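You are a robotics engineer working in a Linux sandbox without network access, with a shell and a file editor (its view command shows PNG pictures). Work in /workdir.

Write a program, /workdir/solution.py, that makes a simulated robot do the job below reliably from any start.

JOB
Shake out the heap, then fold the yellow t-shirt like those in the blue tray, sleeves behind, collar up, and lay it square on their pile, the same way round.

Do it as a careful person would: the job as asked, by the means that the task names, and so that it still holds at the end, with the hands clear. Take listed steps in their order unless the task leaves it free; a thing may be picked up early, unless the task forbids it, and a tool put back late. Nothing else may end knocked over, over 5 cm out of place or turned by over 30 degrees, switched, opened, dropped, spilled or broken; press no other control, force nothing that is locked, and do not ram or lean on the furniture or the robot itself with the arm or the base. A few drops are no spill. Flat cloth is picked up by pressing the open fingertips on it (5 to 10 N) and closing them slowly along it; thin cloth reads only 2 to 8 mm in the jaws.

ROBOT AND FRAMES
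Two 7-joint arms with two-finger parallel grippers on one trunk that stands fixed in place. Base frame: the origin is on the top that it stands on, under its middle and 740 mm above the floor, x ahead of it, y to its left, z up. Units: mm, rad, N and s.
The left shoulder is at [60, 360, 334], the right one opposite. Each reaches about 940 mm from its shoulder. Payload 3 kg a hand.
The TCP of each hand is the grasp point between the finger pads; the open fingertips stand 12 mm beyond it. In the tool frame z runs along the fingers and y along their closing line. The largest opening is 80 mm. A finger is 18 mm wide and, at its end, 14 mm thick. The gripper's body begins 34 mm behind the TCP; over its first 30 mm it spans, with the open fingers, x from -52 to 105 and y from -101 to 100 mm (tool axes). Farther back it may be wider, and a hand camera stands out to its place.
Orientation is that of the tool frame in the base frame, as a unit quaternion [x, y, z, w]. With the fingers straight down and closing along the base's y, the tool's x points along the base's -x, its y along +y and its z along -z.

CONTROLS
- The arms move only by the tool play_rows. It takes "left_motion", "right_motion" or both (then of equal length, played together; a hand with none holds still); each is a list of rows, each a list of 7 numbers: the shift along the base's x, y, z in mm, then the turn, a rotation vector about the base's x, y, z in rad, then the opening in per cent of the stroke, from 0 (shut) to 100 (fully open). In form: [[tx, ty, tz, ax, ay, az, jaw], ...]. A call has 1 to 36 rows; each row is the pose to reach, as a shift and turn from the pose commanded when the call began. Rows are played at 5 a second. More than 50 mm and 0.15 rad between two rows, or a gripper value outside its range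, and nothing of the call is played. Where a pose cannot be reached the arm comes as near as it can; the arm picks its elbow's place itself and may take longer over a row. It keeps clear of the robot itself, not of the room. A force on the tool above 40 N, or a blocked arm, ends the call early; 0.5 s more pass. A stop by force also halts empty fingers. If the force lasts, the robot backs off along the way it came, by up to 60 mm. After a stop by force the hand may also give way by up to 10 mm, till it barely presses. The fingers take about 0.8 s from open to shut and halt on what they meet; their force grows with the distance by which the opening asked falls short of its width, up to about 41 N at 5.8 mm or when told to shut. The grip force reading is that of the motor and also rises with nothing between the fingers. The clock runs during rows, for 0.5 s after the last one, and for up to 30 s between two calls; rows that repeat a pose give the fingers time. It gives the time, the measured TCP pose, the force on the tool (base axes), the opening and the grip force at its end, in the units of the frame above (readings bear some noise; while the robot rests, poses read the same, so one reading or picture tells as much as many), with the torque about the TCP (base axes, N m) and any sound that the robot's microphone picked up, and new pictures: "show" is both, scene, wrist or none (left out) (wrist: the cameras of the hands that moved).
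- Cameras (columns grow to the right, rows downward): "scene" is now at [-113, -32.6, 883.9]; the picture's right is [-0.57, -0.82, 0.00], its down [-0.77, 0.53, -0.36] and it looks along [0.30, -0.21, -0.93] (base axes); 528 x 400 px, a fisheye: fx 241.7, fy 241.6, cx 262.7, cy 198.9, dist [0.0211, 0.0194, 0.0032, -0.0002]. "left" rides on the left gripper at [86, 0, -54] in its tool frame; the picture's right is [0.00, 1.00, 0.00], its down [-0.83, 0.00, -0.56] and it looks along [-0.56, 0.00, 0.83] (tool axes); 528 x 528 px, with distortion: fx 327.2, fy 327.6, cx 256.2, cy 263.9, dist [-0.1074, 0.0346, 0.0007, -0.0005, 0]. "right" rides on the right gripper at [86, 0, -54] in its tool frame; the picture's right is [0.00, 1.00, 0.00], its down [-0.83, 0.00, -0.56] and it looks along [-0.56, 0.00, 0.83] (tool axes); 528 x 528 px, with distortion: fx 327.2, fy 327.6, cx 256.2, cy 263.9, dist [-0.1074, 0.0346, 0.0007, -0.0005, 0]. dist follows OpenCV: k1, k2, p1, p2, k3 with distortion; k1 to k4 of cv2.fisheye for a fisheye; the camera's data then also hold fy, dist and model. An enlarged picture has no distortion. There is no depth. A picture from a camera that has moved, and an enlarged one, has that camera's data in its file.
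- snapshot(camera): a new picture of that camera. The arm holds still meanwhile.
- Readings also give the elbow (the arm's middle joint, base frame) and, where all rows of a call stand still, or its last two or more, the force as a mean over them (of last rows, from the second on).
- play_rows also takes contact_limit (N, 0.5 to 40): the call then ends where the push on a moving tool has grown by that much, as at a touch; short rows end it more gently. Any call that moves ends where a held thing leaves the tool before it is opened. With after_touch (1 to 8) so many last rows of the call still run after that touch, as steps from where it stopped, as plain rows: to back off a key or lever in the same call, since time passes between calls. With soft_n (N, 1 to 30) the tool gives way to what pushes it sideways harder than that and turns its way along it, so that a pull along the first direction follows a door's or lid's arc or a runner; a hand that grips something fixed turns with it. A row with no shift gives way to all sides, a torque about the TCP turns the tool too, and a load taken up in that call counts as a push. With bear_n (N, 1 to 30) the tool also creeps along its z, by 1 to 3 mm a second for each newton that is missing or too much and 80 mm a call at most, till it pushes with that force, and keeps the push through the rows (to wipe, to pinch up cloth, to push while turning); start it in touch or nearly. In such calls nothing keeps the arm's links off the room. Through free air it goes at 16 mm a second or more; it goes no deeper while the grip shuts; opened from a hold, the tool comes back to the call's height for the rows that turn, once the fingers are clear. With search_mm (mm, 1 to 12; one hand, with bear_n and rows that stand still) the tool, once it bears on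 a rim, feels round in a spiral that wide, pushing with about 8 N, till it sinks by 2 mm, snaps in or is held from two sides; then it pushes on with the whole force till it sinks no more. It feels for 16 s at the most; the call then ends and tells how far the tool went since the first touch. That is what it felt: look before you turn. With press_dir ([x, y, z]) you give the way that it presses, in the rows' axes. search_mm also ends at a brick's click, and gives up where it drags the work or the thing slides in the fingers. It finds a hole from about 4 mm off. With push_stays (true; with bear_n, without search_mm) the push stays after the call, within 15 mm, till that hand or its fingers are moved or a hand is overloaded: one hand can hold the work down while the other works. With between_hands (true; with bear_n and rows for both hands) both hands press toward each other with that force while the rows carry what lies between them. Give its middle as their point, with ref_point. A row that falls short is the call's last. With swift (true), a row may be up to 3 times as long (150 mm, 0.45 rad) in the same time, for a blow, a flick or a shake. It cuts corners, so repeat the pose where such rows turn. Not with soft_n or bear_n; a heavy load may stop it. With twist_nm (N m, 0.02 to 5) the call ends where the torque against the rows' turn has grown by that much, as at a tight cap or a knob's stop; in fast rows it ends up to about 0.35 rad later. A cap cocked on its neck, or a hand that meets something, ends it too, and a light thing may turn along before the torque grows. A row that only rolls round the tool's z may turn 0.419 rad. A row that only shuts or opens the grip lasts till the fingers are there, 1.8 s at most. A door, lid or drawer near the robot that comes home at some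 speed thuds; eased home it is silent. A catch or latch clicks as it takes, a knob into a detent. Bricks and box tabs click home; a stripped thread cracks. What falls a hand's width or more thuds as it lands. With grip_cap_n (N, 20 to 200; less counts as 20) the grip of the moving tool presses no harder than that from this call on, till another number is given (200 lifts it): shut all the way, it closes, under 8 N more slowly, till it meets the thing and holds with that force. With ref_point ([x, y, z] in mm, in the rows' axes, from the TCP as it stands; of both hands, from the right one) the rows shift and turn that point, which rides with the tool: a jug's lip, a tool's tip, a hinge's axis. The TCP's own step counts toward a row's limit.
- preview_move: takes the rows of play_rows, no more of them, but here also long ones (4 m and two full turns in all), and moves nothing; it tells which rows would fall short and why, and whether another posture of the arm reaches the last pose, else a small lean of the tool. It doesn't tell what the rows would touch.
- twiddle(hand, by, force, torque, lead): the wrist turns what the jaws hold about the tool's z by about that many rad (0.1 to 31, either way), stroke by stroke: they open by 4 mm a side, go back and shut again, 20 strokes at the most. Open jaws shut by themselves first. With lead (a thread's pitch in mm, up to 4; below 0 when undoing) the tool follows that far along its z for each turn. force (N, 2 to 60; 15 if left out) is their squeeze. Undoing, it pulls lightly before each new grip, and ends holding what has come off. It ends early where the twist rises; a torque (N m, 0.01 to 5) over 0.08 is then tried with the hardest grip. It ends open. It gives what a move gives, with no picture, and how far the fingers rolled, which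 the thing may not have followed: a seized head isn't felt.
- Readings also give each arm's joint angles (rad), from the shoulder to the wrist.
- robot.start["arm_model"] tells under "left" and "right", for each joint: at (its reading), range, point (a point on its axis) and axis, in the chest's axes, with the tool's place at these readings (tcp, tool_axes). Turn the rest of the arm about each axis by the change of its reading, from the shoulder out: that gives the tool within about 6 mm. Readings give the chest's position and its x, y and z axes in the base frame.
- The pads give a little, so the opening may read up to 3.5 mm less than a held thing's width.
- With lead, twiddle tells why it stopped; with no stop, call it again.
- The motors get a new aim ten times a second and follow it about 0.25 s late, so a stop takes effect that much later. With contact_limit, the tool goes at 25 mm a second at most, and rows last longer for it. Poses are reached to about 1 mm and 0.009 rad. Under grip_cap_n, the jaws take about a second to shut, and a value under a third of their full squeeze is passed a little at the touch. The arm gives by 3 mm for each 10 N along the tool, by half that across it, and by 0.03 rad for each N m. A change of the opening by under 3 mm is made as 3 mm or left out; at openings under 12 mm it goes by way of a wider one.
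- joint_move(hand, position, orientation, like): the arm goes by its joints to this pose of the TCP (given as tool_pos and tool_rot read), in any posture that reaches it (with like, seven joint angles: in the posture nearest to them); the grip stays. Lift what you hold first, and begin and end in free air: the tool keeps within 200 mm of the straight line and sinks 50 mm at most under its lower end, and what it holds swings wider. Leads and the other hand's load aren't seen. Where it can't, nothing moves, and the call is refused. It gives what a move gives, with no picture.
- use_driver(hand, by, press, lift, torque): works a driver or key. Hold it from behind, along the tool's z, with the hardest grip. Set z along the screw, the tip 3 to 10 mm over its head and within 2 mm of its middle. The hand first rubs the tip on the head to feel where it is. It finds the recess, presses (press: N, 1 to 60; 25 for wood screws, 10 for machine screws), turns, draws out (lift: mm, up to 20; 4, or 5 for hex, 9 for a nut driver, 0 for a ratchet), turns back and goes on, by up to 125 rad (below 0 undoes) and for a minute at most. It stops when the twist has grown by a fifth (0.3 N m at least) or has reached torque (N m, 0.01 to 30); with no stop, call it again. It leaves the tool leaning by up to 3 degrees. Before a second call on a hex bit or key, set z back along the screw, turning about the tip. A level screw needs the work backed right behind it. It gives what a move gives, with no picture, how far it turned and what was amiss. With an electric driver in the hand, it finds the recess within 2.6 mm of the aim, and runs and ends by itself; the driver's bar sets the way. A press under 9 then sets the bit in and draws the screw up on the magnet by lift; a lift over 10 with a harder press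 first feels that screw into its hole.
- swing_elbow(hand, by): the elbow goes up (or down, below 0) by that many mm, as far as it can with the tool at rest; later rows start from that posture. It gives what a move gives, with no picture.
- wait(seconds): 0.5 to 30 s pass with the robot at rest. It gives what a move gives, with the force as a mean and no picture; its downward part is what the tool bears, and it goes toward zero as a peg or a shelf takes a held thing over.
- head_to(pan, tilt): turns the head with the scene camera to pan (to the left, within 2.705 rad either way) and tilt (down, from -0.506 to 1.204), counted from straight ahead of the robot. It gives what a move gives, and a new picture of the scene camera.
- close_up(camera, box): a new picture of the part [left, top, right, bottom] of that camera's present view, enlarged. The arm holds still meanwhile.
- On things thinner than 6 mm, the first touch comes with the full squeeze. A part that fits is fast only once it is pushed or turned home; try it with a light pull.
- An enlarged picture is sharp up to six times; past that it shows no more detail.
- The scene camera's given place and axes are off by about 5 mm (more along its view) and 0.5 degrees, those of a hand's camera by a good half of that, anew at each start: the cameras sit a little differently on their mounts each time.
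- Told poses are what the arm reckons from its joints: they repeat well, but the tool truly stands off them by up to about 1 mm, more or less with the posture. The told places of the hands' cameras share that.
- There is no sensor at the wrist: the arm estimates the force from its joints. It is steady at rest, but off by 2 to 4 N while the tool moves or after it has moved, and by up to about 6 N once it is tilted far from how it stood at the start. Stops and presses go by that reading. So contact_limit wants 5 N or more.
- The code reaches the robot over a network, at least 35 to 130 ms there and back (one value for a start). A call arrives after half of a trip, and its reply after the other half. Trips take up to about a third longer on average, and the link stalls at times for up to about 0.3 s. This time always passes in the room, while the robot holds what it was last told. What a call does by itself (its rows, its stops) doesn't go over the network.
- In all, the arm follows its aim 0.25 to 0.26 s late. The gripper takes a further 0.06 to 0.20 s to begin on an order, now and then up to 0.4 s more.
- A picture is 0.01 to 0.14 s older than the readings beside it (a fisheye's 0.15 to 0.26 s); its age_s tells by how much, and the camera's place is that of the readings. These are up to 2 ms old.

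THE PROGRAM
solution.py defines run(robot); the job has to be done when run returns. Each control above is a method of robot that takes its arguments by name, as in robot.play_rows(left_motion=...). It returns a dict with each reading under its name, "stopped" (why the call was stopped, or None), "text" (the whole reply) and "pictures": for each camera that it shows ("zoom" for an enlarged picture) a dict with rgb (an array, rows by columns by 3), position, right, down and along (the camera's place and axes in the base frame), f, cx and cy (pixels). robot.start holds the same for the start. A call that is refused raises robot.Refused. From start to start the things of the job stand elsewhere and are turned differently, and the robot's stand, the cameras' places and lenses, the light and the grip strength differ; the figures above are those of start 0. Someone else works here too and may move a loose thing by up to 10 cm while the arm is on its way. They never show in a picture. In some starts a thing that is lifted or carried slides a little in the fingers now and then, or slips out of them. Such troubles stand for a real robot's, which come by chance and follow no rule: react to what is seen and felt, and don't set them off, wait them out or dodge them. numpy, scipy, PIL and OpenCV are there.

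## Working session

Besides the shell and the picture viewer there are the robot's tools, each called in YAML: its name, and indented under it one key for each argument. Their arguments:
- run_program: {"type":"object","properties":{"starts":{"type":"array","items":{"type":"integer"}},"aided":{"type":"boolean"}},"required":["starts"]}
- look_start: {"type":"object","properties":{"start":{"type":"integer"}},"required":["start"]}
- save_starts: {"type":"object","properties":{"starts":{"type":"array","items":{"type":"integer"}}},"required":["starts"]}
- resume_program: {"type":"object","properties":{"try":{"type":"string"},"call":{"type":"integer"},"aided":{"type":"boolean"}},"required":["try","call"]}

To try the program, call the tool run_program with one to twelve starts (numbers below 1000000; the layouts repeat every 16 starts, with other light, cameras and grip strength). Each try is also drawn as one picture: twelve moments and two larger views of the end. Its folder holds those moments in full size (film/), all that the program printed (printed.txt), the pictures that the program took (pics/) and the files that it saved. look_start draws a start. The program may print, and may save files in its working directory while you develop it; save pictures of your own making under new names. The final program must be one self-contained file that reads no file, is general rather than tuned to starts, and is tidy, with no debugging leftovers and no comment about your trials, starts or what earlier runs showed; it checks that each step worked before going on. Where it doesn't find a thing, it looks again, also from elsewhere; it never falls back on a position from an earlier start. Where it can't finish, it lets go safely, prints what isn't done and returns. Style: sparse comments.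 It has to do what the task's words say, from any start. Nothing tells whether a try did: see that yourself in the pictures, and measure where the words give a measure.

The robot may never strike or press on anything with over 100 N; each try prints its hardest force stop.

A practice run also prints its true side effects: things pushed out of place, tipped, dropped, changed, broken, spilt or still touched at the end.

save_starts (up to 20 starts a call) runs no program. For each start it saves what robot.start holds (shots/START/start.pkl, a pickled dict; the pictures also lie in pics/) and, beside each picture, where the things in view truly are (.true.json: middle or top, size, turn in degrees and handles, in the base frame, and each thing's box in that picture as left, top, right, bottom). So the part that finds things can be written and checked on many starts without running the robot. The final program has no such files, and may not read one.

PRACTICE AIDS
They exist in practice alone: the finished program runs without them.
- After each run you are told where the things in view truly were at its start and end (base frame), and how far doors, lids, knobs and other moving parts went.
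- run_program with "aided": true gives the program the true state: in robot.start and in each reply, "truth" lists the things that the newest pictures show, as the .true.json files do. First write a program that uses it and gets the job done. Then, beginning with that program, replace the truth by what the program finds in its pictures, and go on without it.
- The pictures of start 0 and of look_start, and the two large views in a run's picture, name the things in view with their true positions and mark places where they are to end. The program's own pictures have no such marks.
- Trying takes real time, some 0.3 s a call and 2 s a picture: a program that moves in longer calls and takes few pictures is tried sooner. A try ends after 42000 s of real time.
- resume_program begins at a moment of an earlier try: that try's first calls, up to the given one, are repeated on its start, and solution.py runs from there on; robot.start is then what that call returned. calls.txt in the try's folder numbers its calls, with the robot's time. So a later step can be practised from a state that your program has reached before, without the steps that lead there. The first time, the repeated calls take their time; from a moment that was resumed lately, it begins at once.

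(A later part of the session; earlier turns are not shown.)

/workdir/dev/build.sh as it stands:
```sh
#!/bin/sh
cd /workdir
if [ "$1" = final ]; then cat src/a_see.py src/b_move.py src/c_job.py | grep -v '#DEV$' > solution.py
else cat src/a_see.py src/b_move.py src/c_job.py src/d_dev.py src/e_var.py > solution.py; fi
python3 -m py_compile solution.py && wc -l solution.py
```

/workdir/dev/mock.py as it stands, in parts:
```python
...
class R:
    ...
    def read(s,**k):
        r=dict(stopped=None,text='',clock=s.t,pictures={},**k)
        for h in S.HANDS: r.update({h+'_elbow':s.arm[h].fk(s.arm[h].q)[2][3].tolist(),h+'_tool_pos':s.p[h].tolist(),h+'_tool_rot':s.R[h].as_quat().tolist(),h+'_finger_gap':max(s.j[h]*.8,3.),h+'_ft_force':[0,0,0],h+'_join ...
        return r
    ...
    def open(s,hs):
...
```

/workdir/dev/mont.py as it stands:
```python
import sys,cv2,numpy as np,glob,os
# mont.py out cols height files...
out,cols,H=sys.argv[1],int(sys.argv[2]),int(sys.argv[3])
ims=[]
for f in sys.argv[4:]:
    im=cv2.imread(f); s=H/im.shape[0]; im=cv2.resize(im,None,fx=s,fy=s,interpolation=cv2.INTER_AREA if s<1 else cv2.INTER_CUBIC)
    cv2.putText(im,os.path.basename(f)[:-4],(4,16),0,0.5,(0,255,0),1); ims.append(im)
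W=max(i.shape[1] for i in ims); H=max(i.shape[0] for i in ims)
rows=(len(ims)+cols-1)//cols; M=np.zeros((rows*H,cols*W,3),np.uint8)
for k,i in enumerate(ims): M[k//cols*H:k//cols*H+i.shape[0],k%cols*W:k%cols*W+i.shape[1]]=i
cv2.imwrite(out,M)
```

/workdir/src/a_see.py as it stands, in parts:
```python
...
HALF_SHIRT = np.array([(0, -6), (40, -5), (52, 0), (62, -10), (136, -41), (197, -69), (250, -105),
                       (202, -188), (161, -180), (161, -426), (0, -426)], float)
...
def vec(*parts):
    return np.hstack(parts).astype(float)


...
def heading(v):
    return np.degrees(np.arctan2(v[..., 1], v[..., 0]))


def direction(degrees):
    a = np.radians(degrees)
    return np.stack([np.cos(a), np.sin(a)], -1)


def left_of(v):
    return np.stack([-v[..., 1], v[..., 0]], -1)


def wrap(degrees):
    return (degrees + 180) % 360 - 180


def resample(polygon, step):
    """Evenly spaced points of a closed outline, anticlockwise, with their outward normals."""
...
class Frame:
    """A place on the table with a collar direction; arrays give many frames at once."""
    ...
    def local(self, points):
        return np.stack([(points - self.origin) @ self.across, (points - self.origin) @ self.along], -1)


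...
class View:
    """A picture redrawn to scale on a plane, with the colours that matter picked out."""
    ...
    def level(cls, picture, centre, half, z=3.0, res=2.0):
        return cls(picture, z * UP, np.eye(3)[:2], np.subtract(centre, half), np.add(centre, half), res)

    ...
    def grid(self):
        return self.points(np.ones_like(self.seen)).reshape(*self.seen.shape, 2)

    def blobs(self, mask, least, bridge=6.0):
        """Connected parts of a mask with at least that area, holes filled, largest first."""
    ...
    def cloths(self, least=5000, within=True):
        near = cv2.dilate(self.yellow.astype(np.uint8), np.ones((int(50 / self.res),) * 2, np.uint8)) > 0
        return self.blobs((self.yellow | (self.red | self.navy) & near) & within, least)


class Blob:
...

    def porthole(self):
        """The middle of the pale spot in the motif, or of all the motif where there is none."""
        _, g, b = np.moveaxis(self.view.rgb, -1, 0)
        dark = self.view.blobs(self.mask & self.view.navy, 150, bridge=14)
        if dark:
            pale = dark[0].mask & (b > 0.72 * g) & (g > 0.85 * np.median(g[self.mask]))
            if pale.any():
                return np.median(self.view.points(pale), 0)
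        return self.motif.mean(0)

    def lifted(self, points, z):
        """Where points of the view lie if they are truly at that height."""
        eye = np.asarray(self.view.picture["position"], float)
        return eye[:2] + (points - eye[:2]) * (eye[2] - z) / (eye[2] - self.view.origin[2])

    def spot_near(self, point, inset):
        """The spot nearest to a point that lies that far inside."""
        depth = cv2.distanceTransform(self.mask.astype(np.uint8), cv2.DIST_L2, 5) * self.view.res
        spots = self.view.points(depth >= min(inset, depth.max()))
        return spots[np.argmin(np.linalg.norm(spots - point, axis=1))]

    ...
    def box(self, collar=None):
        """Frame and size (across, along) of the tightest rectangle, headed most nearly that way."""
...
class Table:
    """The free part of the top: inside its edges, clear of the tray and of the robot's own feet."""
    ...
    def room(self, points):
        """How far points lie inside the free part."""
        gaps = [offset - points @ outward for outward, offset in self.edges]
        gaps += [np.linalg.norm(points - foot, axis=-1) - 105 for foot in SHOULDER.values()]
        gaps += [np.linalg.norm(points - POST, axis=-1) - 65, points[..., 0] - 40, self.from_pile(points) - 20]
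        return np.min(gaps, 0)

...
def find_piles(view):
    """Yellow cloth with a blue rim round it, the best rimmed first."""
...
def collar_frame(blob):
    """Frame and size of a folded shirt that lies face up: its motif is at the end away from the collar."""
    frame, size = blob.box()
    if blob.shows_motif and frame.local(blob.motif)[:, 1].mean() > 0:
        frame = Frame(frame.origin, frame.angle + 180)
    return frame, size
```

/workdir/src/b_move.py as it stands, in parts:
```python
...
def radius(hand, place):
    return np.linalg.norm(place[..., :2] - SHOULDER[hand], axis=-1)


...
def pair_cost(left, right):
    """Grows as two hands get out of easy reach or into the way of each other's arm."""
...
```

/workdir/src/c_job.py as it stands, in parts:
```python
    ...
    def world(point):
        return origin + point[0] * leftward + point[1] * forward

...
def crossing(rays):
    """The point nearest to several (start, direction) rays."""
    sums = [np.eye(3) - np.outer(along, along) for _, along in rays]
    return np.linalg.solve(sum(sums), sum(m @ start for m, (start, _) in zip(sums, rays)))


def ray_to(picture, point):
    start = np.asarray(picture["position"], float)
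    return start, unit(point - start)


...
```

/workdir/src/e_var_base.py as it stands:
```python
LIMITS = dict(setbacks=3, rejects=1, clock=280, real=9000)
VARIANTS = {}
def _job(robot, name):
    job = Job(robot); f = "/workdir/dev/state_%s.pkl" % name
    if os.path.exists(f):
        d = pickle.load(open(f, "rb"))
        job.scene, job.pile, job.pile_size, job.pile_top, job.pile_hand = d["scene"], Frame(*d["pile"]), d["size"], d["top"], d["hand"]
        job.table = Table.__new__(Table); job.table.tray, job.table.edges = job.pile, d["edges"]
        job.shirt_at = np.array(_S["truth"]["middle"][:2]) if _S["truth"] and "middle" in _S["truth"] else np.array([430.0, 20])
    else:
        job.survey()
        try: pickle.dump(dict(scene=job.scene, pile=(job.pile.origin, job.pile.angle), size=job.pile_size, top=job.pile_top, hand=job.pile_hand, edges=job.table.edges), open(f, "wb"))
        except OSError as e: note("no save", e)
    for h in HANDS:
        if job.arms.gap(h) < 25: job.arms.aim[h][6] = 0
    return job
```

```bash
cd /workdir; grep 'untwist\|refused\|TEXT\|Trace' runs/020_start10/log.txt | cut -c1-190 | sed 's/, /,/g'; python3 - <<'E'
import json,re,collections,numpy as np
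D=[json.loads(l) for l in open('/workdir/runs/020_start10/pv.jsonl')]
c=collections.Counter()
for d in D:
    t=d['text']; k='ok' if 'every row is in reach' in t else ('other' if 'other arm' in t else 'body' if 'body' in t else 'joint' if 'at its end' in t else 'else')
    c[(d['apart'],d['dp'],k)]+=1
print(sorted(c.items()))
print([d['text'] for d in D if 'every row' not in d['text']][:2])
E
```

```text
[15 29s] untwist left [-0.11,0.15,0.96,1.36,-0.1,1.98,0.09] -> [0.74,0.09,0.01,1.36,-0.0,1.97,0.01] dt 3.3 [-0.4  0.1  0.4]
[16 30s] untwist right [0.12,-0.3,-0.19,2.26,-0.06,1.17,-0.56] -> [-0.07,-0.29,-0.02,2.26,0.0,1.17,-0.61] dt 1.1 [ 0.  -0.1  0. ]
[20 36s] untwist left [0.7,0.09,0.04,1.36,-0.0,1.97,0.0] -> [0.7,0.09,0.05,1.36,-0.0,1.97,0.0] dt 1.0 [0. 0. 0.]
[21 37s] untwist right [-0.05,-0.29,-0.03,2.26,-0.01,1.18,-0.6] -> [-0.05,-0.29,-0.03,2.26,-0.01,1.18,-0.6] dt 1.6 [ 0.   0.  -0.1]
[25 44s] untwist left [0.69,0.09,0.06,1.36,-0.0,1.98,0.01] -> [0.69,0.1,0.06,1.35,-0.0,1.98,0.01] dt 1.8 [-0.1 -0.1  0.2]
[26 45s] untwist right [-0.03,-0.29,-0.06,2.26,-0.01,1.18,-0.61] -> [-0.03,-0.29,-0.06,2.26,-0.01,1.18,-0.61] dt 0.8 [0. 0. 0.]
[30 52s] untwist left [0.73,0.09,0.02,1.36,-0.0,1.97,-0.0] -> [0.73,0.09,0.02,1.36,-0.0,1.97,-0.0] dt 1.8 [-0.1  0.   0. ]
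[31 53s] untwist right [-0.06,-0.29,-0.03,2.26,-0.01,1.17,-0.61] -> [-0.06,-0.29,-0.03,2.26,-0.01,1.17,-0.61] dt 0.8 [0. 0. 0.]
[35 58s] untwist left [0.7,0.1,0.05,1.36,-0.0,1.97,0.0] -> [0.7,0.1,0.05,1.36,-0.0,1.98,0.0] dt 1.0 [ 0.   0.1 -0.1]
[36 59s] untwist right [-0.04,-0.29,-0.04,2.26,-0.01,1.17,-0.6] -> [-0.04,-0.29,-0.04,2.26,-0.01,1.17,-0.6] dt 0.8 [ 0.   0.  -0.1]
[40 66s] untwist left [0.68,0.1,0.07,1.36,-0.0,1.98,0.0] -> [0.68,0.1,0.07,1.36,-0.0,1.98,0.0] dt 1.0 [ 0.   0.1 -0.1]
[41 68s] untwist right [-0.02,-0.29,-0.06,2.26,-0.02,1.17,-0.6] -> [-0.02,-0.29,-0.06,2.26,-0.02,1.17,-0.6] dt 1.7 [ 0.   0.1 -0.1]
[44 72s] untwist left [0.39,-0.33,-0.44,2.26,-0.15,1.18,-0.49] -> [-0.08,-0.29,-0.01,2.26,-0.01,1.18,-0.61] dt 1.6 [0.  0.2 0.2]
[45 74s] untwist right [-0.02,-0.3,-0.06,2.26,-0.02,1.17,-0.6] -> [-0.02,-0.3,-0.06,2.26,-0.02,1.17,-0.59] dt 1.6 [ 0.   0.  -0.2]
[((140.0, -15, 'body'), 9), ((140.0, -15, 'else'), 13), ((140.0, -15, 'ok'), 179), ((140.0, -15, 'other'), 5), ((140.0, -8, 'body'), 7), ((140.0, -8, 'else'), 4), ((140.0, -8, 'ok'), 155), ((140.0, -8, 'other'), 40), ((140.0, 0, 'body'), 6), ((140.0, 0, 'else'), 1), ((140.0, 0, 'joint'), 1), ((140.0, 0, 'ok'), 125), ((140.0, 0, 'other'), 73), ((290.0, 0, 'body'), 1), ((290.0, 0, 'ok'), 81)]
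['left hand would fall short: row 9 (row 9: the arm would meet the other arm; short by 22.0 mm and 0.0 rad; another posture of the arm reaches the last pose)\nright hand would fall short: row 9 (row 9: the arm would meet the other arm; short by 11.0 mm and 0.0 rad; another posture of the arm reaches the last pose)', 'left hand would fall short: row 9 (row 9: the arm would meet the other arm; short by 73.0 mm and 0.0 rad; another posture of the arm reaches the last pose)\nright hand would fall short: row 7, 9 (row 7: the arm is stretched; short by 6.0 mm and 0.035 rad; another posture of the arm reaches the last pose)']
```

```bash
cd /workdir; python3 - <<'E'
import json,re,collections,numpy as np,sys,os
os.chdir('/tmp'); sys.path.insert(0,'/workdir'); import solution as S
D=[json.loads(l) for l in open('/workdir/runs/020_start10/pv.jsonl')]
for d in D:
    t=d['text']
    if 'every row' in t or d['dp'] not in(-15,) and d['apart']<200: continue
    l,r=np.array(d['l'][:2]),np.array(d['r'][:2])
    why=re.findall(r'(left|right) hand would fall short: [^(]*\(row \d+: ([^;]*); short by ([\d.]+)',t)
    print(int(d['apart']),l.round(),r.round(),'ang',int(S.heading(l-r)),'r',int(S.radius('left',l)),int(S.radius('right',r)),'cost',int(S.pair_cost(l,r)),[(a[0],b[-12:],c) for a,b,c in why])
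ok=[d for d in D if 'every row' in d['text'] and d['dp']==-15]
c=np.array([S.pair_cost(np.array(d['l'][:2]),np.array(d['r'][:2])) for d in ok]); print(np.percentile(c,[25,50,75,90]))
print([(int(S.heading(np.array(d['l'][:2])-d['r'][:2])),*np.round(np.add(d['l'],d['r'])[:2]/2).astype(int).tolist()) for d in ok if abs(S.heading(np.array(d['l'][:2])-d['r'][:2])-90)>65])
E
```

```text
140 [610. -35.] [745. -70.] ang 165 r 676 743 cost 2272 [('r', 'is stretched', '52.0')]
140 [157. -20.] [292. -57.] ang 164 r 391 381 cost 4547 [('l', "robot's body", '16.0')]
140 [258. 167.] [123. 131.] ang 14 r 276 494 cost 2749 [('r', "robot's body", '34.0')]
140 [ 217. -241.] [ 306. -349.] ang 129 r 621 246 cost 8659 [('l', "robot's body", '65.0')]
140 [278. 199.] [146. 153.] ang 19 r 271 519 cost 3102 [('r', "robot's body", '23.0')]
140 [745. 131.] [615.  80.] ang 21 r 722 708 cost 1829 [('l', 'is stretched', '27.0')]
140 [552.  44.] [684.  -3.] ang 160 r 584 718 cost 712 [('r', 'is stretched', '11.0')]
140 [714.  19.] [575.   4.] ang 5 r 737 630 cost 3102 [('l', 'is stretched', '52.0')]
140 [621. -11.] [760. -30.] ang 172 r 672 773 cost 5719 [('r', 'is stretched', '5.0')]
140 [531.  64.] [667.  31.] ang 166 r 556 721 cost 1003 [('r', 'is stretched', '20.0')]
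140 [456. 210.] [591. 177.] ang 166 r 422 755 cost 494 [('r', 'is stretched', '32.0')]
140 [ 155. -129.] [ 295. -132.] ang 178 r 498 327 cost 1572 [('l', "robot's body", '37.0')]
140 [135. -79.] [ 273. -102.] ang 170 r 445 335 cost 4271 [('l', "robot's body", '72.0')]
140 [341. 257.] [449. 168.] ang 140 r 299 655 cost 1063 [('l', 'he other arm', '50.0')]
140 [326. 238.] [188. 217.] ang 8 r 292 591 cost 4470 [('r', 'he other arm', '12.0')]
140 [289. 102.] [150.  81.] ang 8 r 344 449 cost 2358 [('r', "robot's body", '48.0')]
140 [238. 111.] [252. -28.] ang 95 r 305 383 cost 958 [('l', 'he other arm', '49.0')]
140 [297. 282.] [395. 181.] ang 134 r 249 636 cost 7210 [('l', 'he other arm', '35.0')]
290 [382. 376.] [165. 184.] ang 41 r 322 554 cost 2050 [('r', "robot's body", '48.0')]
140 [628.  47.] [754. -13.] ang 154 r 648 776 cost 3413 [('r', 'is stretched', '49.0')]
140 [583.  26.] [720.  -2.] ang 168 r 620 751 cost 1953 [('r', 'is stretched', '57.0')]
140 [ 188. -230.] [ 328. -237.] ang 176 r 603 294 cost 5828 [('l', "robot's body", '67.0')]
140 [355. 305.] [495. 295.] ang 176 r 300 786 cost 6308 [('r', 'is stretched', '46.0')]
140 [243. -12.] [122. -83.] ang 30 r 414 283 cost 6862 [('r', "robot's body", '6.0')]
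140 [ 615. -126.] [ 755. -133.] ang 177 r 737 731 cost 6873 [('r', 'is stretched', '57.0')]
140 [ 645. -139.] [ 522. -207.] ang 28 r 768 486 cost 1725 [('l', 'is stretched', '10.0')]
140 [256. 120.] [319.  -5.] ang 116 r 309 439 cost 764 [('l', 'he other arm', '11.0')]
140 [741. 186.] [602. 171.] ang 6 r 703 759 cost 7649 [('l', 'is stretched', '30.0')]
[5.64912723e-01 3.66383703e+02 2.09939824e+03 4.24594059e+03]
[(165, 325, -215), (13, 379, 80), (4, 489, -114), (4, 611, 91), (14, 367, 53), (20, 414, -104), (19, 516, -161), (7, 467, -130), (24, 579, -66), (171, 336, 84), (2, 284, 87), (170, 411, -156), (161, 496, 191), (166, 416, -255), (174, 488, -73), (6, 267, 193), (0, 513, -18), (159, 453, 11), (12, 595, 216), (177, 424, 100), (171, 365, 111), (3, 475, 240), (10, 284, 34), (163, 423, -227), (23, 307, -136), (5, 492, 64), (22, 409, -157), (14, 303, -151), (168, 547, -214), (6, 526, -15), (156, 346, 187), (171, 304, 137), (167, 365, 233), (173, 439, -42), (9, 416, -226), (166, 553, -264), (164, 559, -24), (15, 392, 175), (167, 423, -152), (7, 442, -198), (162, 421, -129), (2, 535, -15), (172, 428, 10), (173, 357, 71), (173, 418, -192), (12, 405, 24), (171, 236, 72), (8, 517, 149), (23, 332, -24), (6, 470, 66), (157, 546, 146), (4, 334, -156), (161, 551, 44), (0, 487, -89)]
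```

```bash
cd /workdir; cp src/e_var_base.py src/e_var.py; dev/build.sh; cat > dev/ld.py <<'E'
import sys,os,glob,pickle,re,cv2,numpy as np
os.chdir('/tmp'); sys.path.insert(0,'/workdir'); import solution as S
def load(f):
    p=pickle.load(open(f,'rb')); p['rgb']=cv2.imdecode(p['rgb'],1); return p
def sheet(ims,cols,out='/workdir/view/m.png'):
    H=max(i.shape[0] for i in ims); W=max(i.shape[1] for i in ims); rows=(len(ims)+cols-1)//cols; M=np.zeros((rows*H,cols*W,3),np.uint8)
    for k,i in enumerate(ims): M[k//cols*H:k//cols*H+i.shape[0],k%cols*W:k%cols*W+i.shape[1]]=i
    cv2.imwrite(out,M)
def bgr(v): return np.clip(v.rgb,0,255).astype(np.uint8)[:,:,::-1].copy()
def dot(im,v,q,col=(255,0,255),r=2): cv2.circle(im,tuple(((q-v.low)/v.res).astype(int).tolist()),r,col,-1)
TRAY={0:(550,160,47),1:(479,-511,-43),2:(747,453,47),3:(410,-444,-44),4:(406,-439,-46),5:(803,395,46),6:(820,360,47),7:(489,753,91),8:(420,-425,-41),9:(835,428,43),10:(509,543,93),11:(392,-452,-44),12:(354,-483,-43),13:(525,535,89),14:(421,648,93),15:(531,117,42)}
E
cat > dev/pile_test.py <<'E'
from ld import *
ims=[]
for s in (17,19,21,42,46,20):
    c=np.array(TRAY[s%16][:2],float)
    for f in sorted(glob.glob(f'/workdir/runs/019_start{s}/k*_pile.pkl'))[:2]:
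        p=load(f); v=S.View.level(p,c,(170,170),46,1.25); b=S.find_piles(S.View.level(p,c,(320,320),46,1.5))[0]
        im=bgr(v); im[v.navy]//=2; dot(im,v,b.porthole(),r=1); ims.append(im); print(s,np.round(p['position']),b.porthole().round(1),b.motif.mean(0).round(1),b.box()[1].round())
sheet(ims,6)
E
python3 dev/pile_test.py
```

```text
1317 solution.py
17 [ 695. -557.  431.] [ 434.6 -561.8] [ 434.6 -561.8] [181. 219.]
17 [ 477. -507.  430.] [ 428.1 -561.9] [ 428.1 -561.9] [176. 216.]
19 [ 593. -432.  430.] [ 364.1 -492.9] [ 364.1 -492.9] [177. 216.]
19 [ 406. -443.  430.] [ 384.  -474.5] [ 361.6 -492.5] [174. 213.]
21 [522. 384. 429.] [849.6 344.8] [849.6 344.8] [184. 220.]
21 [813. 391. 428.] [823.5 366. ] [850.  351.3] [173. 211.]
42 [711. 631. 430.] [547.5 544. ] [582.4 546.4] [174. 210.]
42 [515. 540. 431.] [538.5 541. ] [573.2 543.9] [176. 212.]
46 [577. 789. 430.] [449.  647.5] [489.  654.8] [172. 204.]
46 [424. 648. 430.] [449.  648.2] [481.4 650.1] [170. 208.]
20 [ 587. -473.  430.] [ 383. -468.] [ 359.6 -484.4] [178. 217.]
20 [ 401. -435.  429.] [ 377.  -466.5] [ 357.9 -483.5] [174. 213.]
```

View /workdir/view/m.png

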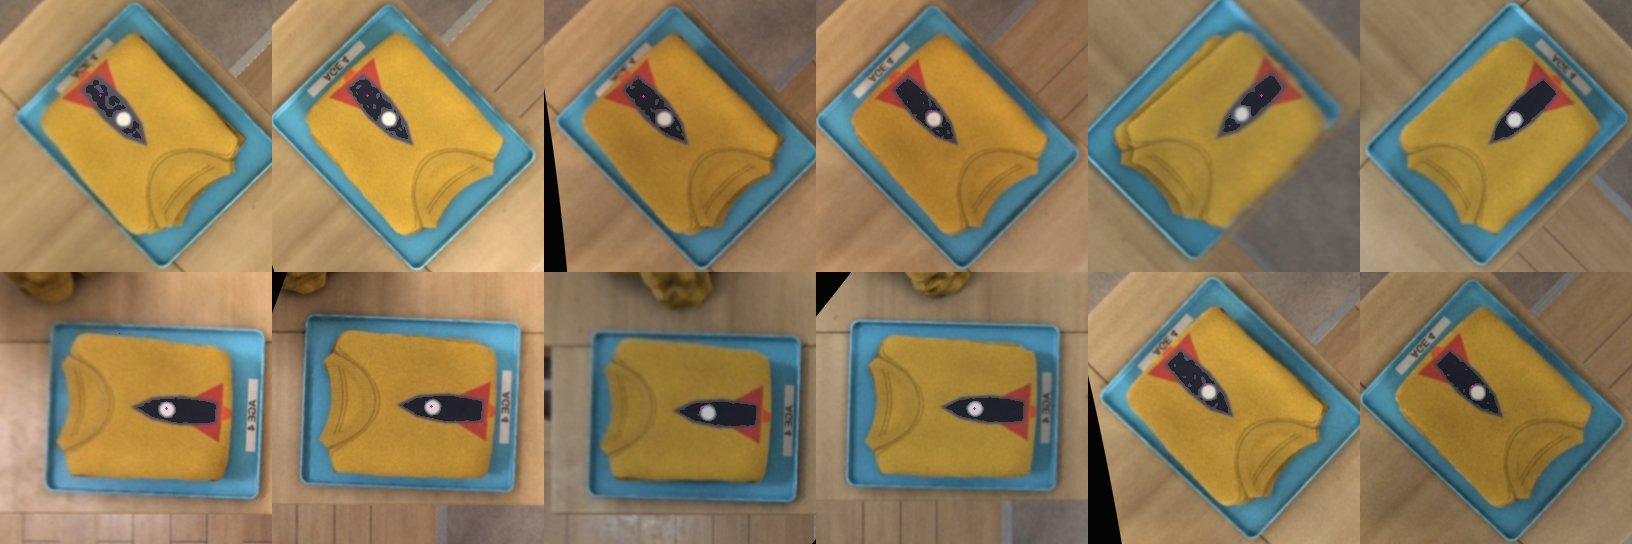

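```bash
cd /workdir; python3 - <<'E'
p='src/a_see.py'; s=open(p).read()
a=s.index('    def porthole(self):'); b=s.index('    def lifted(self')
s=s[:a]+'''    def porthole(self):
        """The middle of the pale spot in the motif, or of all the motif where there is none."""
        _, g, b = np.moveaxis(self.view.rgb, -1, 0)
        near = cv2.dilate((self.mask & self.view.navy).astype(np.uint8), np.ones((int(30 / self.view.res),) * 2, np.uint8))
        pale = self.view.blobs((near > 0) & (self.depth() > 15) & (b > 0.72 * g) & (g > np.median(g[self.mask])), 40)
        return pale[0].centre if pale else self.motif.mean(0)

    def depth(self):
        return cv2.distanceTransform(self.mask.astype(np.uint8), cv2.DIST_L2, 5) * self.view.res

'''+s[b:]
s=s.replace('''        depth = cv2.distanceTransform(self.mask.astype(np.uint8), cv2.DIST_L2, 5) * self.view.res
        spots''','''        depth = self.depth()
        spots''')
open(p,'w').write(s)
E
dev/build.sh; cat > dev/pile_test.py <<'E'
from ld import *
ims=[]
for s in (17,18,19,20,21,39,24,25,42,28,45,46):
    c=np.array(TRAY[s%16][:2],float); rays=[]; t=''
    fs=sorted(glob.glob(f'/workdir/runs/019_start{s}/k*_pile.pkl')); fs=[f for f in fs if int(os.path.basename(f)[1:4])<12]
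    for f in fs[-2:] if s!=39 else fs[::len(fs)-1]:
        p=load(f); b=S.find_piles(S.View.level(p,c,(320,320),46,1.5))[0]; q=b.porthole()
        v=S.View.level(p,q,(30,30),46,.5); im=bgr(v); dot(im,v,q,r=1); ims.append(im); rays.append(S.ray_to(p,S.vec(q,46)))
        F=S.Frame(c,TRAY[s%16][2]+90); t+=' port %s yaw %d'%(F.local(q).round(),S.heading(np.array(p['right'])))
    b=S.find_piles(S.View.level(p,c,(320,320),26,1.5))[0]; fr,sz=S.collar_frame(b)
    print(s,'top %.1f'%S.crossing(rays)[2],t,'size',sz.round(),F.local(fr.origin).round(),round(S.wrap(fr.angle-F.angle),1))
sheet(ims,12)
E
python3 dev/pile_test.py
```

```text
1317 solution.py
17 top 31.7  port [  3. -25.] yaw -107 port [ -3. -31.] yaw 70 size [186. 225.] [-3. -1.] -0.9
18 top 39.8  port [ -5. -28.] yaw 98 port [  2. -27.] yaw -82 size [181. 221.] [3. 2.] -0.4
19 top 39.1  port [  1. -28.] yaw 82 port [ -2. -30.] yaw 76 size [183. 223.] [-1. -0.] 0.8
20 top 38.2  port [  1. -26.] yaw 78 port [ -2. -28.] yaw 77 size [182. 225.] [-1.  1.] 1.0
21 top 44.8  port [ -3. -35.] yaw 92 port [  3. -31.] yaw -87 size [182. 221.] [ 3. -1.] 0.2
39 top 36.9  port [ -5. -29.] yaw 130 port [ -2. -32.] yaw 132 size [182. 222.] [-1. -3.] -1.0
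24 top 39.0  port [  1. -24.] yaw 81 port [ -2. -26.] yaw 80 size [182. 223.] [-1.  4.] 0.6
25 top 41.5  port [ -6. -30.] yaw 95 port [ -1. -29.] yaw -85 size [182. 221.] [-0.  1.] 0.2
42 top 30.4  port [  1. -40.] yaw -67 port [ -2. -32.] yaw 111 size [185. 223.] [-3. -2.] -0.4
28 top 38.8  port [  2. -24.] yaw 73 port [ -2. -26.] yaw 68 size [184. 225.] [-0.  4.] 0.1
45 top 45.1  port [  3. -33.] yaw -66 port [ -0. -34.] yaw 110 size [178. 220.] [ 0. -5.] 1.0
46 top 31.1  port [  5. -36.] yaw -50 port [  0. -30.] yaw 128 size [179. 219.] [ 1. -0.] 0.3
```

```bash
cd /workdir; cat > dev/mkset.py <<'E'
from ld import *
out=[]
for d in sorted(glob.glob('/workdir/runs/0*')):
    if not glob.glob(d+'/k*_shirt.pkl'): continue
    last='heap'; pile=None
    for l in open(d+'/log.txt'):
        if ' length ' in l: last='diag'
        m=re.search(r'laid (\w+)',l)
        if m: last=m[1]
        if 'SETBACK' in l or 'REJECTED' in l: last='x'
        m=re.search(r'^\[(\d+) .*draw (\d+) state cent=(\S+) corn=(\S+) own_=(\S+) neck=(\S+)',l)
        if m:
            f='%s/k%03d_shirt.pkl'%(d,int(m[1]))
            if os.path.exists(f) and last not in('heap','x'):
                s=int(d.split('start')[1]); out.append(dict(f=f,name='%s:%d/%s %s'%(os.path.basename(d)[1:3],s,m[2],last),last=last,c=np.array(eval(m[3]),float)[:2],own=np.array(eval(m[5]),float),neck=np.array(eval(m[6]),float),tray=TRAY[s%16]))
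pickle.dump(out,open('/workdir/dev/set.pkl','wb')); print(len(out))
E
cat >> dev/ld.py <<'E'
def blob_of(e):
    v=S.View.level(load(e['f']),e['c'],(400,400)); F=S.Frame(e['tray'][:2],e['tray'][2]+90)
    off=np.linalg.norm(np.maximum(np.abs(F.local(v.grid()))-[100,120],0),axis=-1)>14
    return v.cloths(6000,off)[0]
def tile(b,e,pts=(),text='',H=224):
    c=(b.outline.min(0)+b.outline.max(0))/2; h=max(np.ptp(b.outline,axis=0).max()/2+25,170); v=S.View.level(b.view.picture,c,(h,h),3,2*h/H); im=bgr(v)[:H,:H].copy()
    for q,col in pts: dot(im,v,q,col,1)
    im=np.ascontiguousarray(np.rot90(im)[:,::-1]); cv2.putText(im,e['name'],(3,12),0,.42,(0,255,0),1); cv2.putText(im,text,(3,H-5),0,.45,(255,255,255),1); return im
E
python3 dev/mkset.py; cat > dev/yoke.py <<'E'
from ld import *
from scipy.spatial import cKDTree
D=pickle.load(open('/workdir/dev/set.pkl','rb'))
T,N=S.resample(np.vstack([S.HALF_SHIRT,S.HALF_SHIRT[-2:0:-1]*[-1,1]]),9.0)
up=T[:,1]>-230; T,N=T[up],N[up]; top=(np.abs(T[:,0])<165)&(T[:,1]>-80); W=np.where(top,1.0,0.3)
def fit(b):
    o=b.outline; tree=cKDTree(o); n=len(o); k=np.arange(0,n,5)
    origin=o[k].copy(); angle=S.heading(o[(k+35)%n]-o[k-35])-90; origin=origin+6*S.direction(angle)
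    for sigma in (16,12,10,8,7,6,5,5):
        F=S.Frame(origin[:,None],angle[:,None]); P=F.world(T[:,:1],T[:,1:]); fa=F.world(N[:,:1],N[:,1:])-F.origin
        d,ne=tree.query(P); no=b.normals[ne]; cl=np.exp(-.5*(d/sigma)**2)*(np.sum(fa*no,-1)>.6); w=cl*W
        lever=np.sum(S.left_of(P-F.origin)*no,-1)/200; rows=np.concatenate([no,lever[...,None]],-1); miss=np.sum((o[ne]-P)*no,-1)
        st=np.linalg.solve(np.einsum('sp,spi,spj->sij',w,rows,rows)+.3*np.eye(3),np.einsum('sp,spi->si',w*miss,rows)[...,None])[...,0]
        origin,angle=origin+st[:,:2],angle+np.degrees(st[:,2]/200)
    i=np.argmax(w.sum(1)); return S.Frame(origin[i],angle[i]),w[i].sum()/W.sum(),cl[i][top].mean(),d[i][top].max()
R=[]
for e in D:
    b=blob_of(e); F,sc,tp,mx=fit(b); err=F.local(e['neck'][:2])-[0,-7]; R.append((sc,tp,mx,err,e,b,F))
R.sort(key=lambda r:-r[0])
print(' '.join('%s %.2f/%.2f/%d(%d)|'%(r[4]['name'][3:-2],r[0],r[1],r[2],np.linalg.norm(r[3])) for r in R))
sheet([tile(r[5],r[4],[(q,(255,0,0)) for q in r[6].world(T[::2,:1],T[::2,1:])],'%.2f %.2f %d e%d'%(r[0],r[1],r[2],np.linalg.norm(r[3])),196) for r in R[24:72]],8)
E
python3 dev/yoke.py
```

```text
80
20/31 si 0.87/0.94/4(11)| 20/28 si 0.85/0.93/4(11)| 20/25 si 0.82/0.85/7(15)| 42/8 si 0.81/0.94/3(4)| 42/28 h 0.81/0.91/5(7)| 20/19 di 0.80/0.83/7(3)| 17/11 si 0.80/0.88/5(4)| 17/30 di 0.79/0.84/6(3)| 20/22 si 0.79/0.81/7(11)| 39/12 h 0.78/0.86/6(4)| 18/31 h 0.77/0.93/3(5)| 17/26 si 0.76/0.81/9(8)| 25/14 di 0.76/0.88/6(8)| 17/17 si 0.76/0.81/7(7)| 18/35 shoulde 0.75/0.88/5(7)| 20/12 si 0.75/0.81/7(15)| 24/11 si 0.74/0.82/8(14)| 45/5 di 0.74/0.77/9(13)| 18/27 si 0.74/0.94/3(3)| 17/20 si 0.74/0.79/7(6)| 17/23 si 0.74/0.79/8(7)| 21/28 si 0.74/0.74/12(10)| 21/25 si 0.74/0.75/11(9)| 17/14 si 0.74/0.81/6(6)| 45/8 si 0.73/0.73/9(9)| 18/9 si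 0.73/0.86/6(5)| 20/9 si 0.73/0.84/5(12)| 18/12 si 0.72/0.85/7(6)| 17/8 si 0.72/0.86/6(3)| 18/15 si 0.72/0.84/7(5)| 45/12 h 0.71/0.86/6(7)| 17/5 di 0.71/0.85/6(6)| 28/12 si 0.71/0.82/9(8)| 21/32 h 0.71/0.92/4(19)| 21/12 h 0.71/0.86/9(6)| 39/26 h 0.70/0.80/20(1)| 28/9 si 0.70/0.84/5(3)| 28/18 si 0.67/0.82/9(5)| 21/8 si 0.67/0.90/4(3)| 45/16 h 0.67/0.84/6(3)| 46/16 h 0.66/0.85/8(7)| 28/15 si 0.66/0.80/9(7)| 19/37 di 0.65/0.79/14(3)| 46/12 h 0.62/0.82/10(10)| 18/6 di 0.61/0.75/21(6)| 28/30 shoulde 0.60/0.77/19(4)| 28/26 h 0.58/0.79/11(11)| 28/6 di 0.56/0.68/19(5)| 28/22 h 0.56/0.78/12(9)| 24/26 h 0.55/0.63/63(15)| 24/19 h 0.55/0.62/53(17)| 24/33 h 0.55/0.62/54(12)| 24/37 h 0.54/0.63/52(11)| 20/6 di 0.54/0.64/24(0)| 42/5 di 0.53/0.69/23(133)| 24/15 h 0.52/0.58/52(12)| 21/22 di 0.50/0.59/31(1)| 25/6 di 0.50/0.71/26(137)| 39/5 di 0.49/0.59/27(16)| 42/12 h 0.47/0.61/16(147)| 46/5 di 0.47/0.68/38(104)| 42/16 h 0.45/0.59/17(158)| 24/8 si 0.45/0.60/57(317)| 19/9 si 0.45/0.60/33(117)| 19/21 h 0.45/0.60/32(127)| 24/5 di 0.45/0.53/79(5)| 18/19 h 0.45/0.60/90(198)| 19/25 h 0.44/0.56/19(164)| 19/6 di 0.44/0.59/32(270)| 19/29 h 0.43/0.62/20(38)| 19/33 h 0.43/0.57/41(118)| 19/13 h 0.42/0.57/44(114)| 39/8 si 0.41/0.46/81(303)| 19/17 h 0.40/0.56/34(130)| 39/22 di 0.40/0.46/70(258)| 46/8 si 0.39/0.45/84(314)| 45/30 di 0.39/0.57/80(49)| 42/24 di 0.38/0.46/71(225)| 21/5 di 0.38/0.46/70(240)| 46/30 di 0.37/0.44/101(239)|
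```

View /workdir/view/m.png

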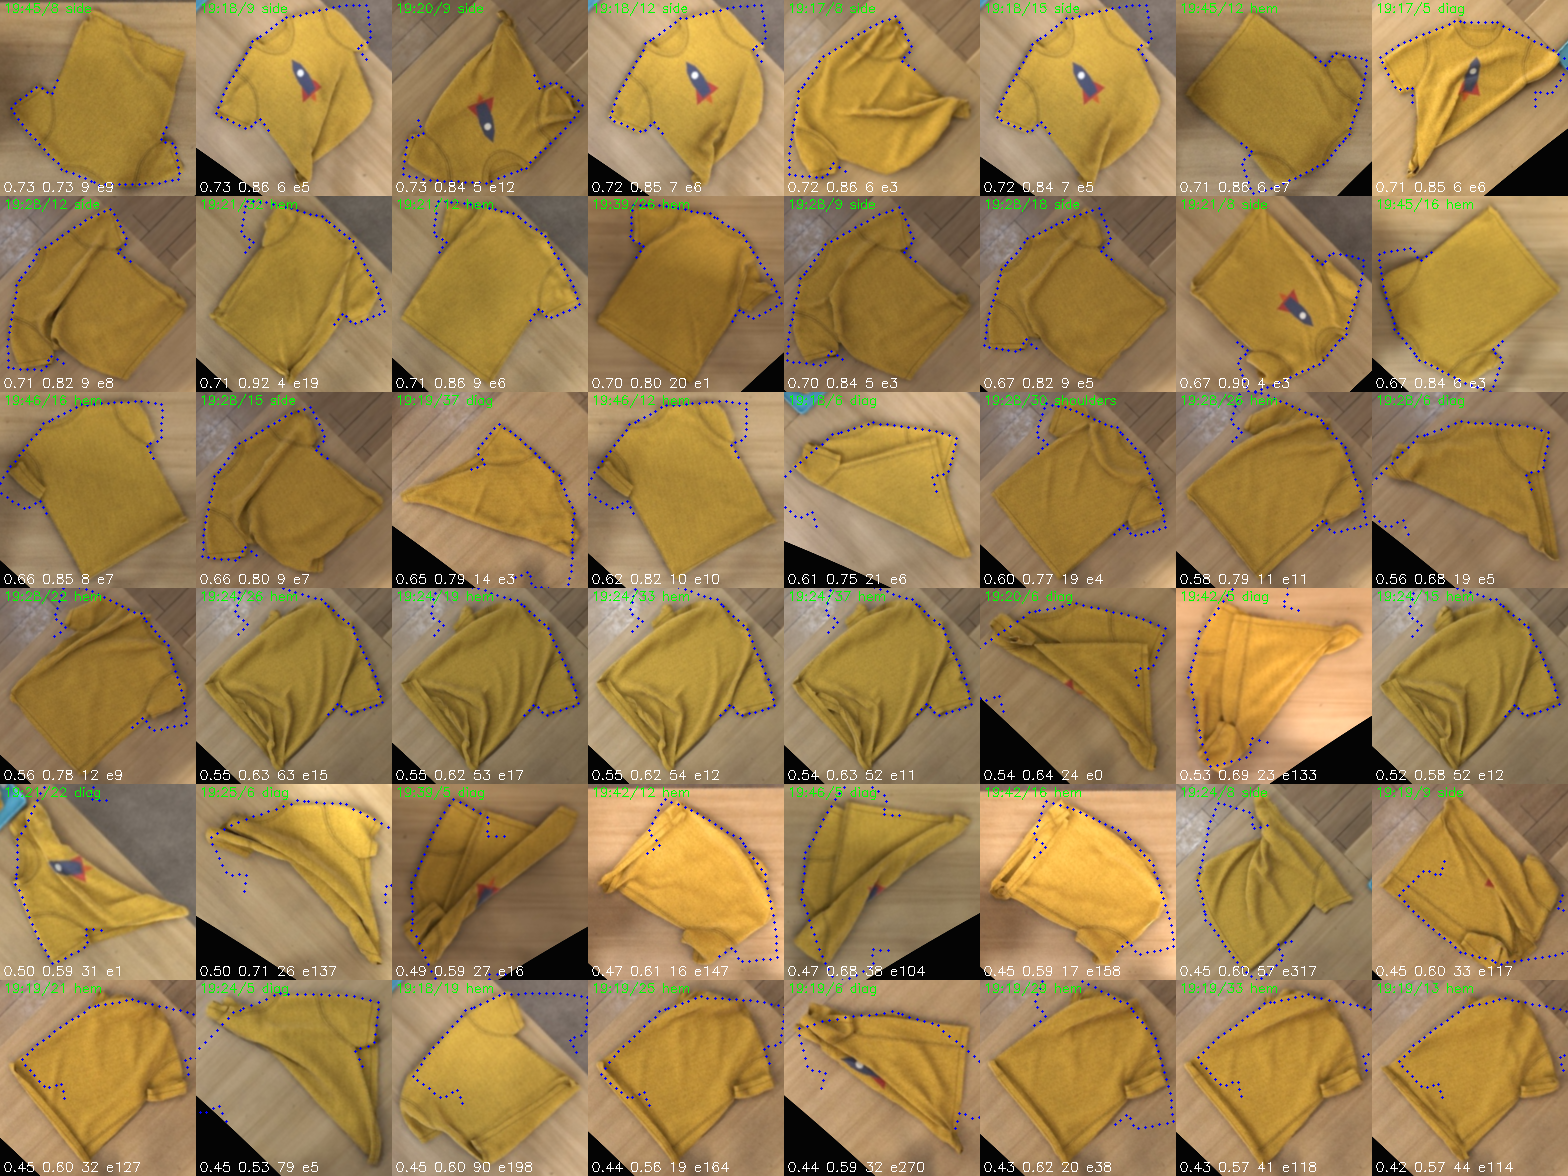

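```bash
cd /workdir; python3 dev/mont.py view/m.png 7 224 $(for s in 21 39 42 28 45 46; do ls runs/019_start$s/d*side.png | head -2;  ls runs/019_start$s/d*strip.png | head -1; ls runs/019_start$s/d*parcel.png 2>/dev/null| head -1; done) runs/019_start39/d*_setback.png
```

```text
(no output)
```

View /workdir/view/m.png

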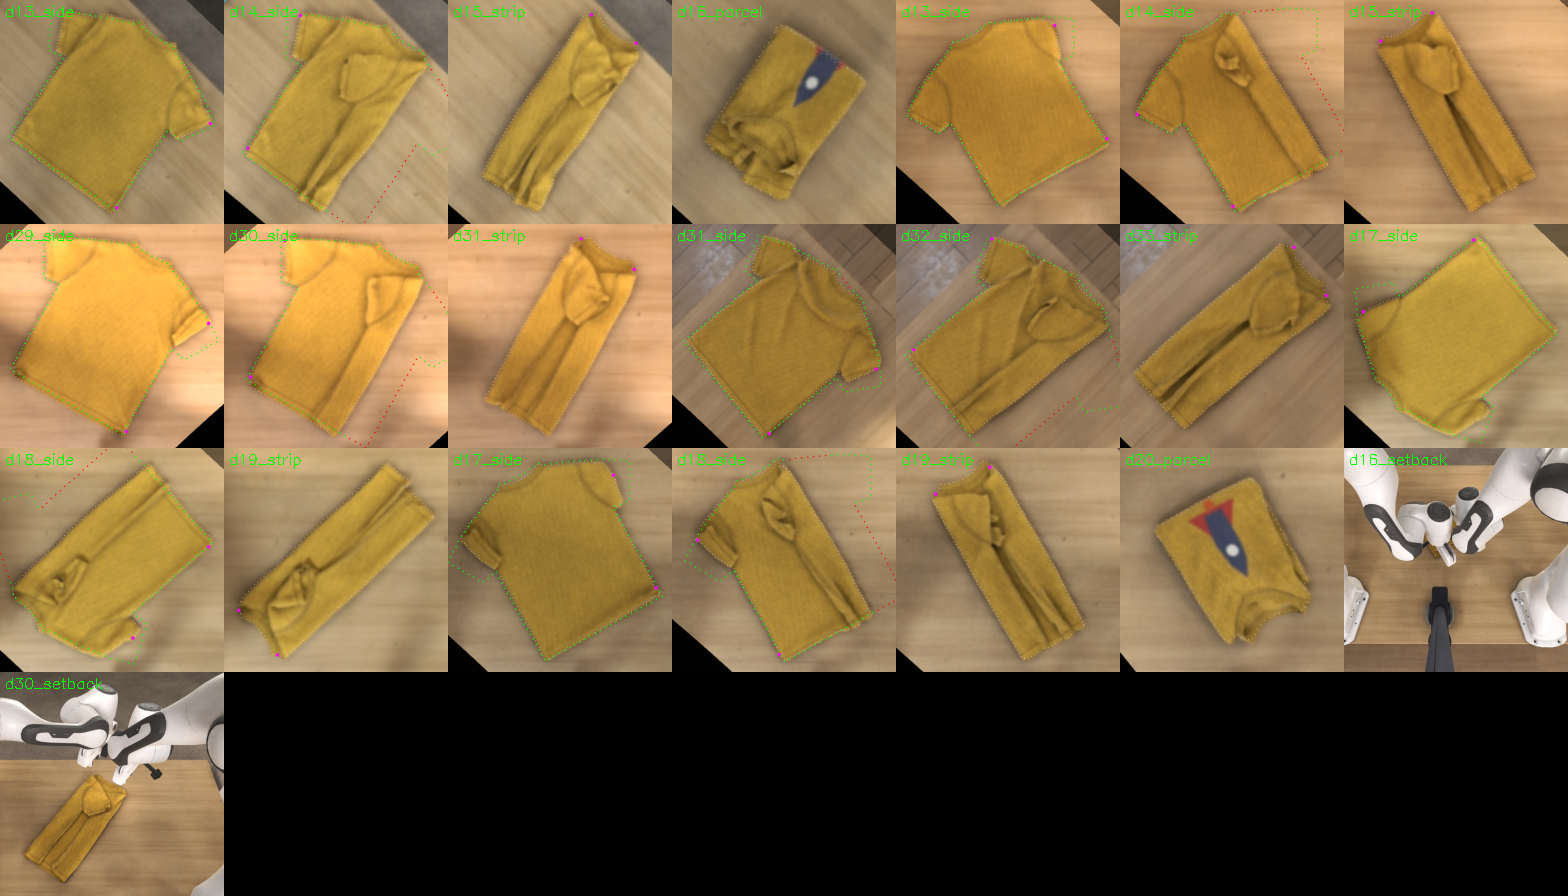

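```bash
cd /workdir; cat > dev/edge_test.py <<'E'
from ld import *
ims=[]
for s in (18,21,25,17,19,42):
    p=load(glob.glob(f'/workdir/runs/019_start{s}/k*_scene.pkl')[0]); t=TRAY[s%16]; T=S.Table(S.View.level(p,(450,0),(650,950),z=0,res=4),S.Frame(t[:2],t[2]+90))
    v=S.View.level(p,(400,0),(520,700),0,2.7); im=bgr(v); r=T.room(v.grid()); im[np.abs(r)<2]=(255,0,255)
    ims.append(np.ascontiguousarray(np.rot90(im)[:,::-1])); print(s,[(int(S.heading(n)),int(o)) for n,o in T.edges])
sheet(ims,3)
E
python3 dev/edge_test.py
```

```text
18 [(46, 750), (-46, 406), (42, 730)]
21 [(46, 751), (-46, 522), (43, 738)]
25 [(42, 812), (-46, 462), (41, 798)]
17 [(-43, 608), (45, 554), (-47, 574)]
19 [(-44, 513), (44, 546), (-45, 482)]
42 [(92, 425), (-1, 734), (96, 350)]
```

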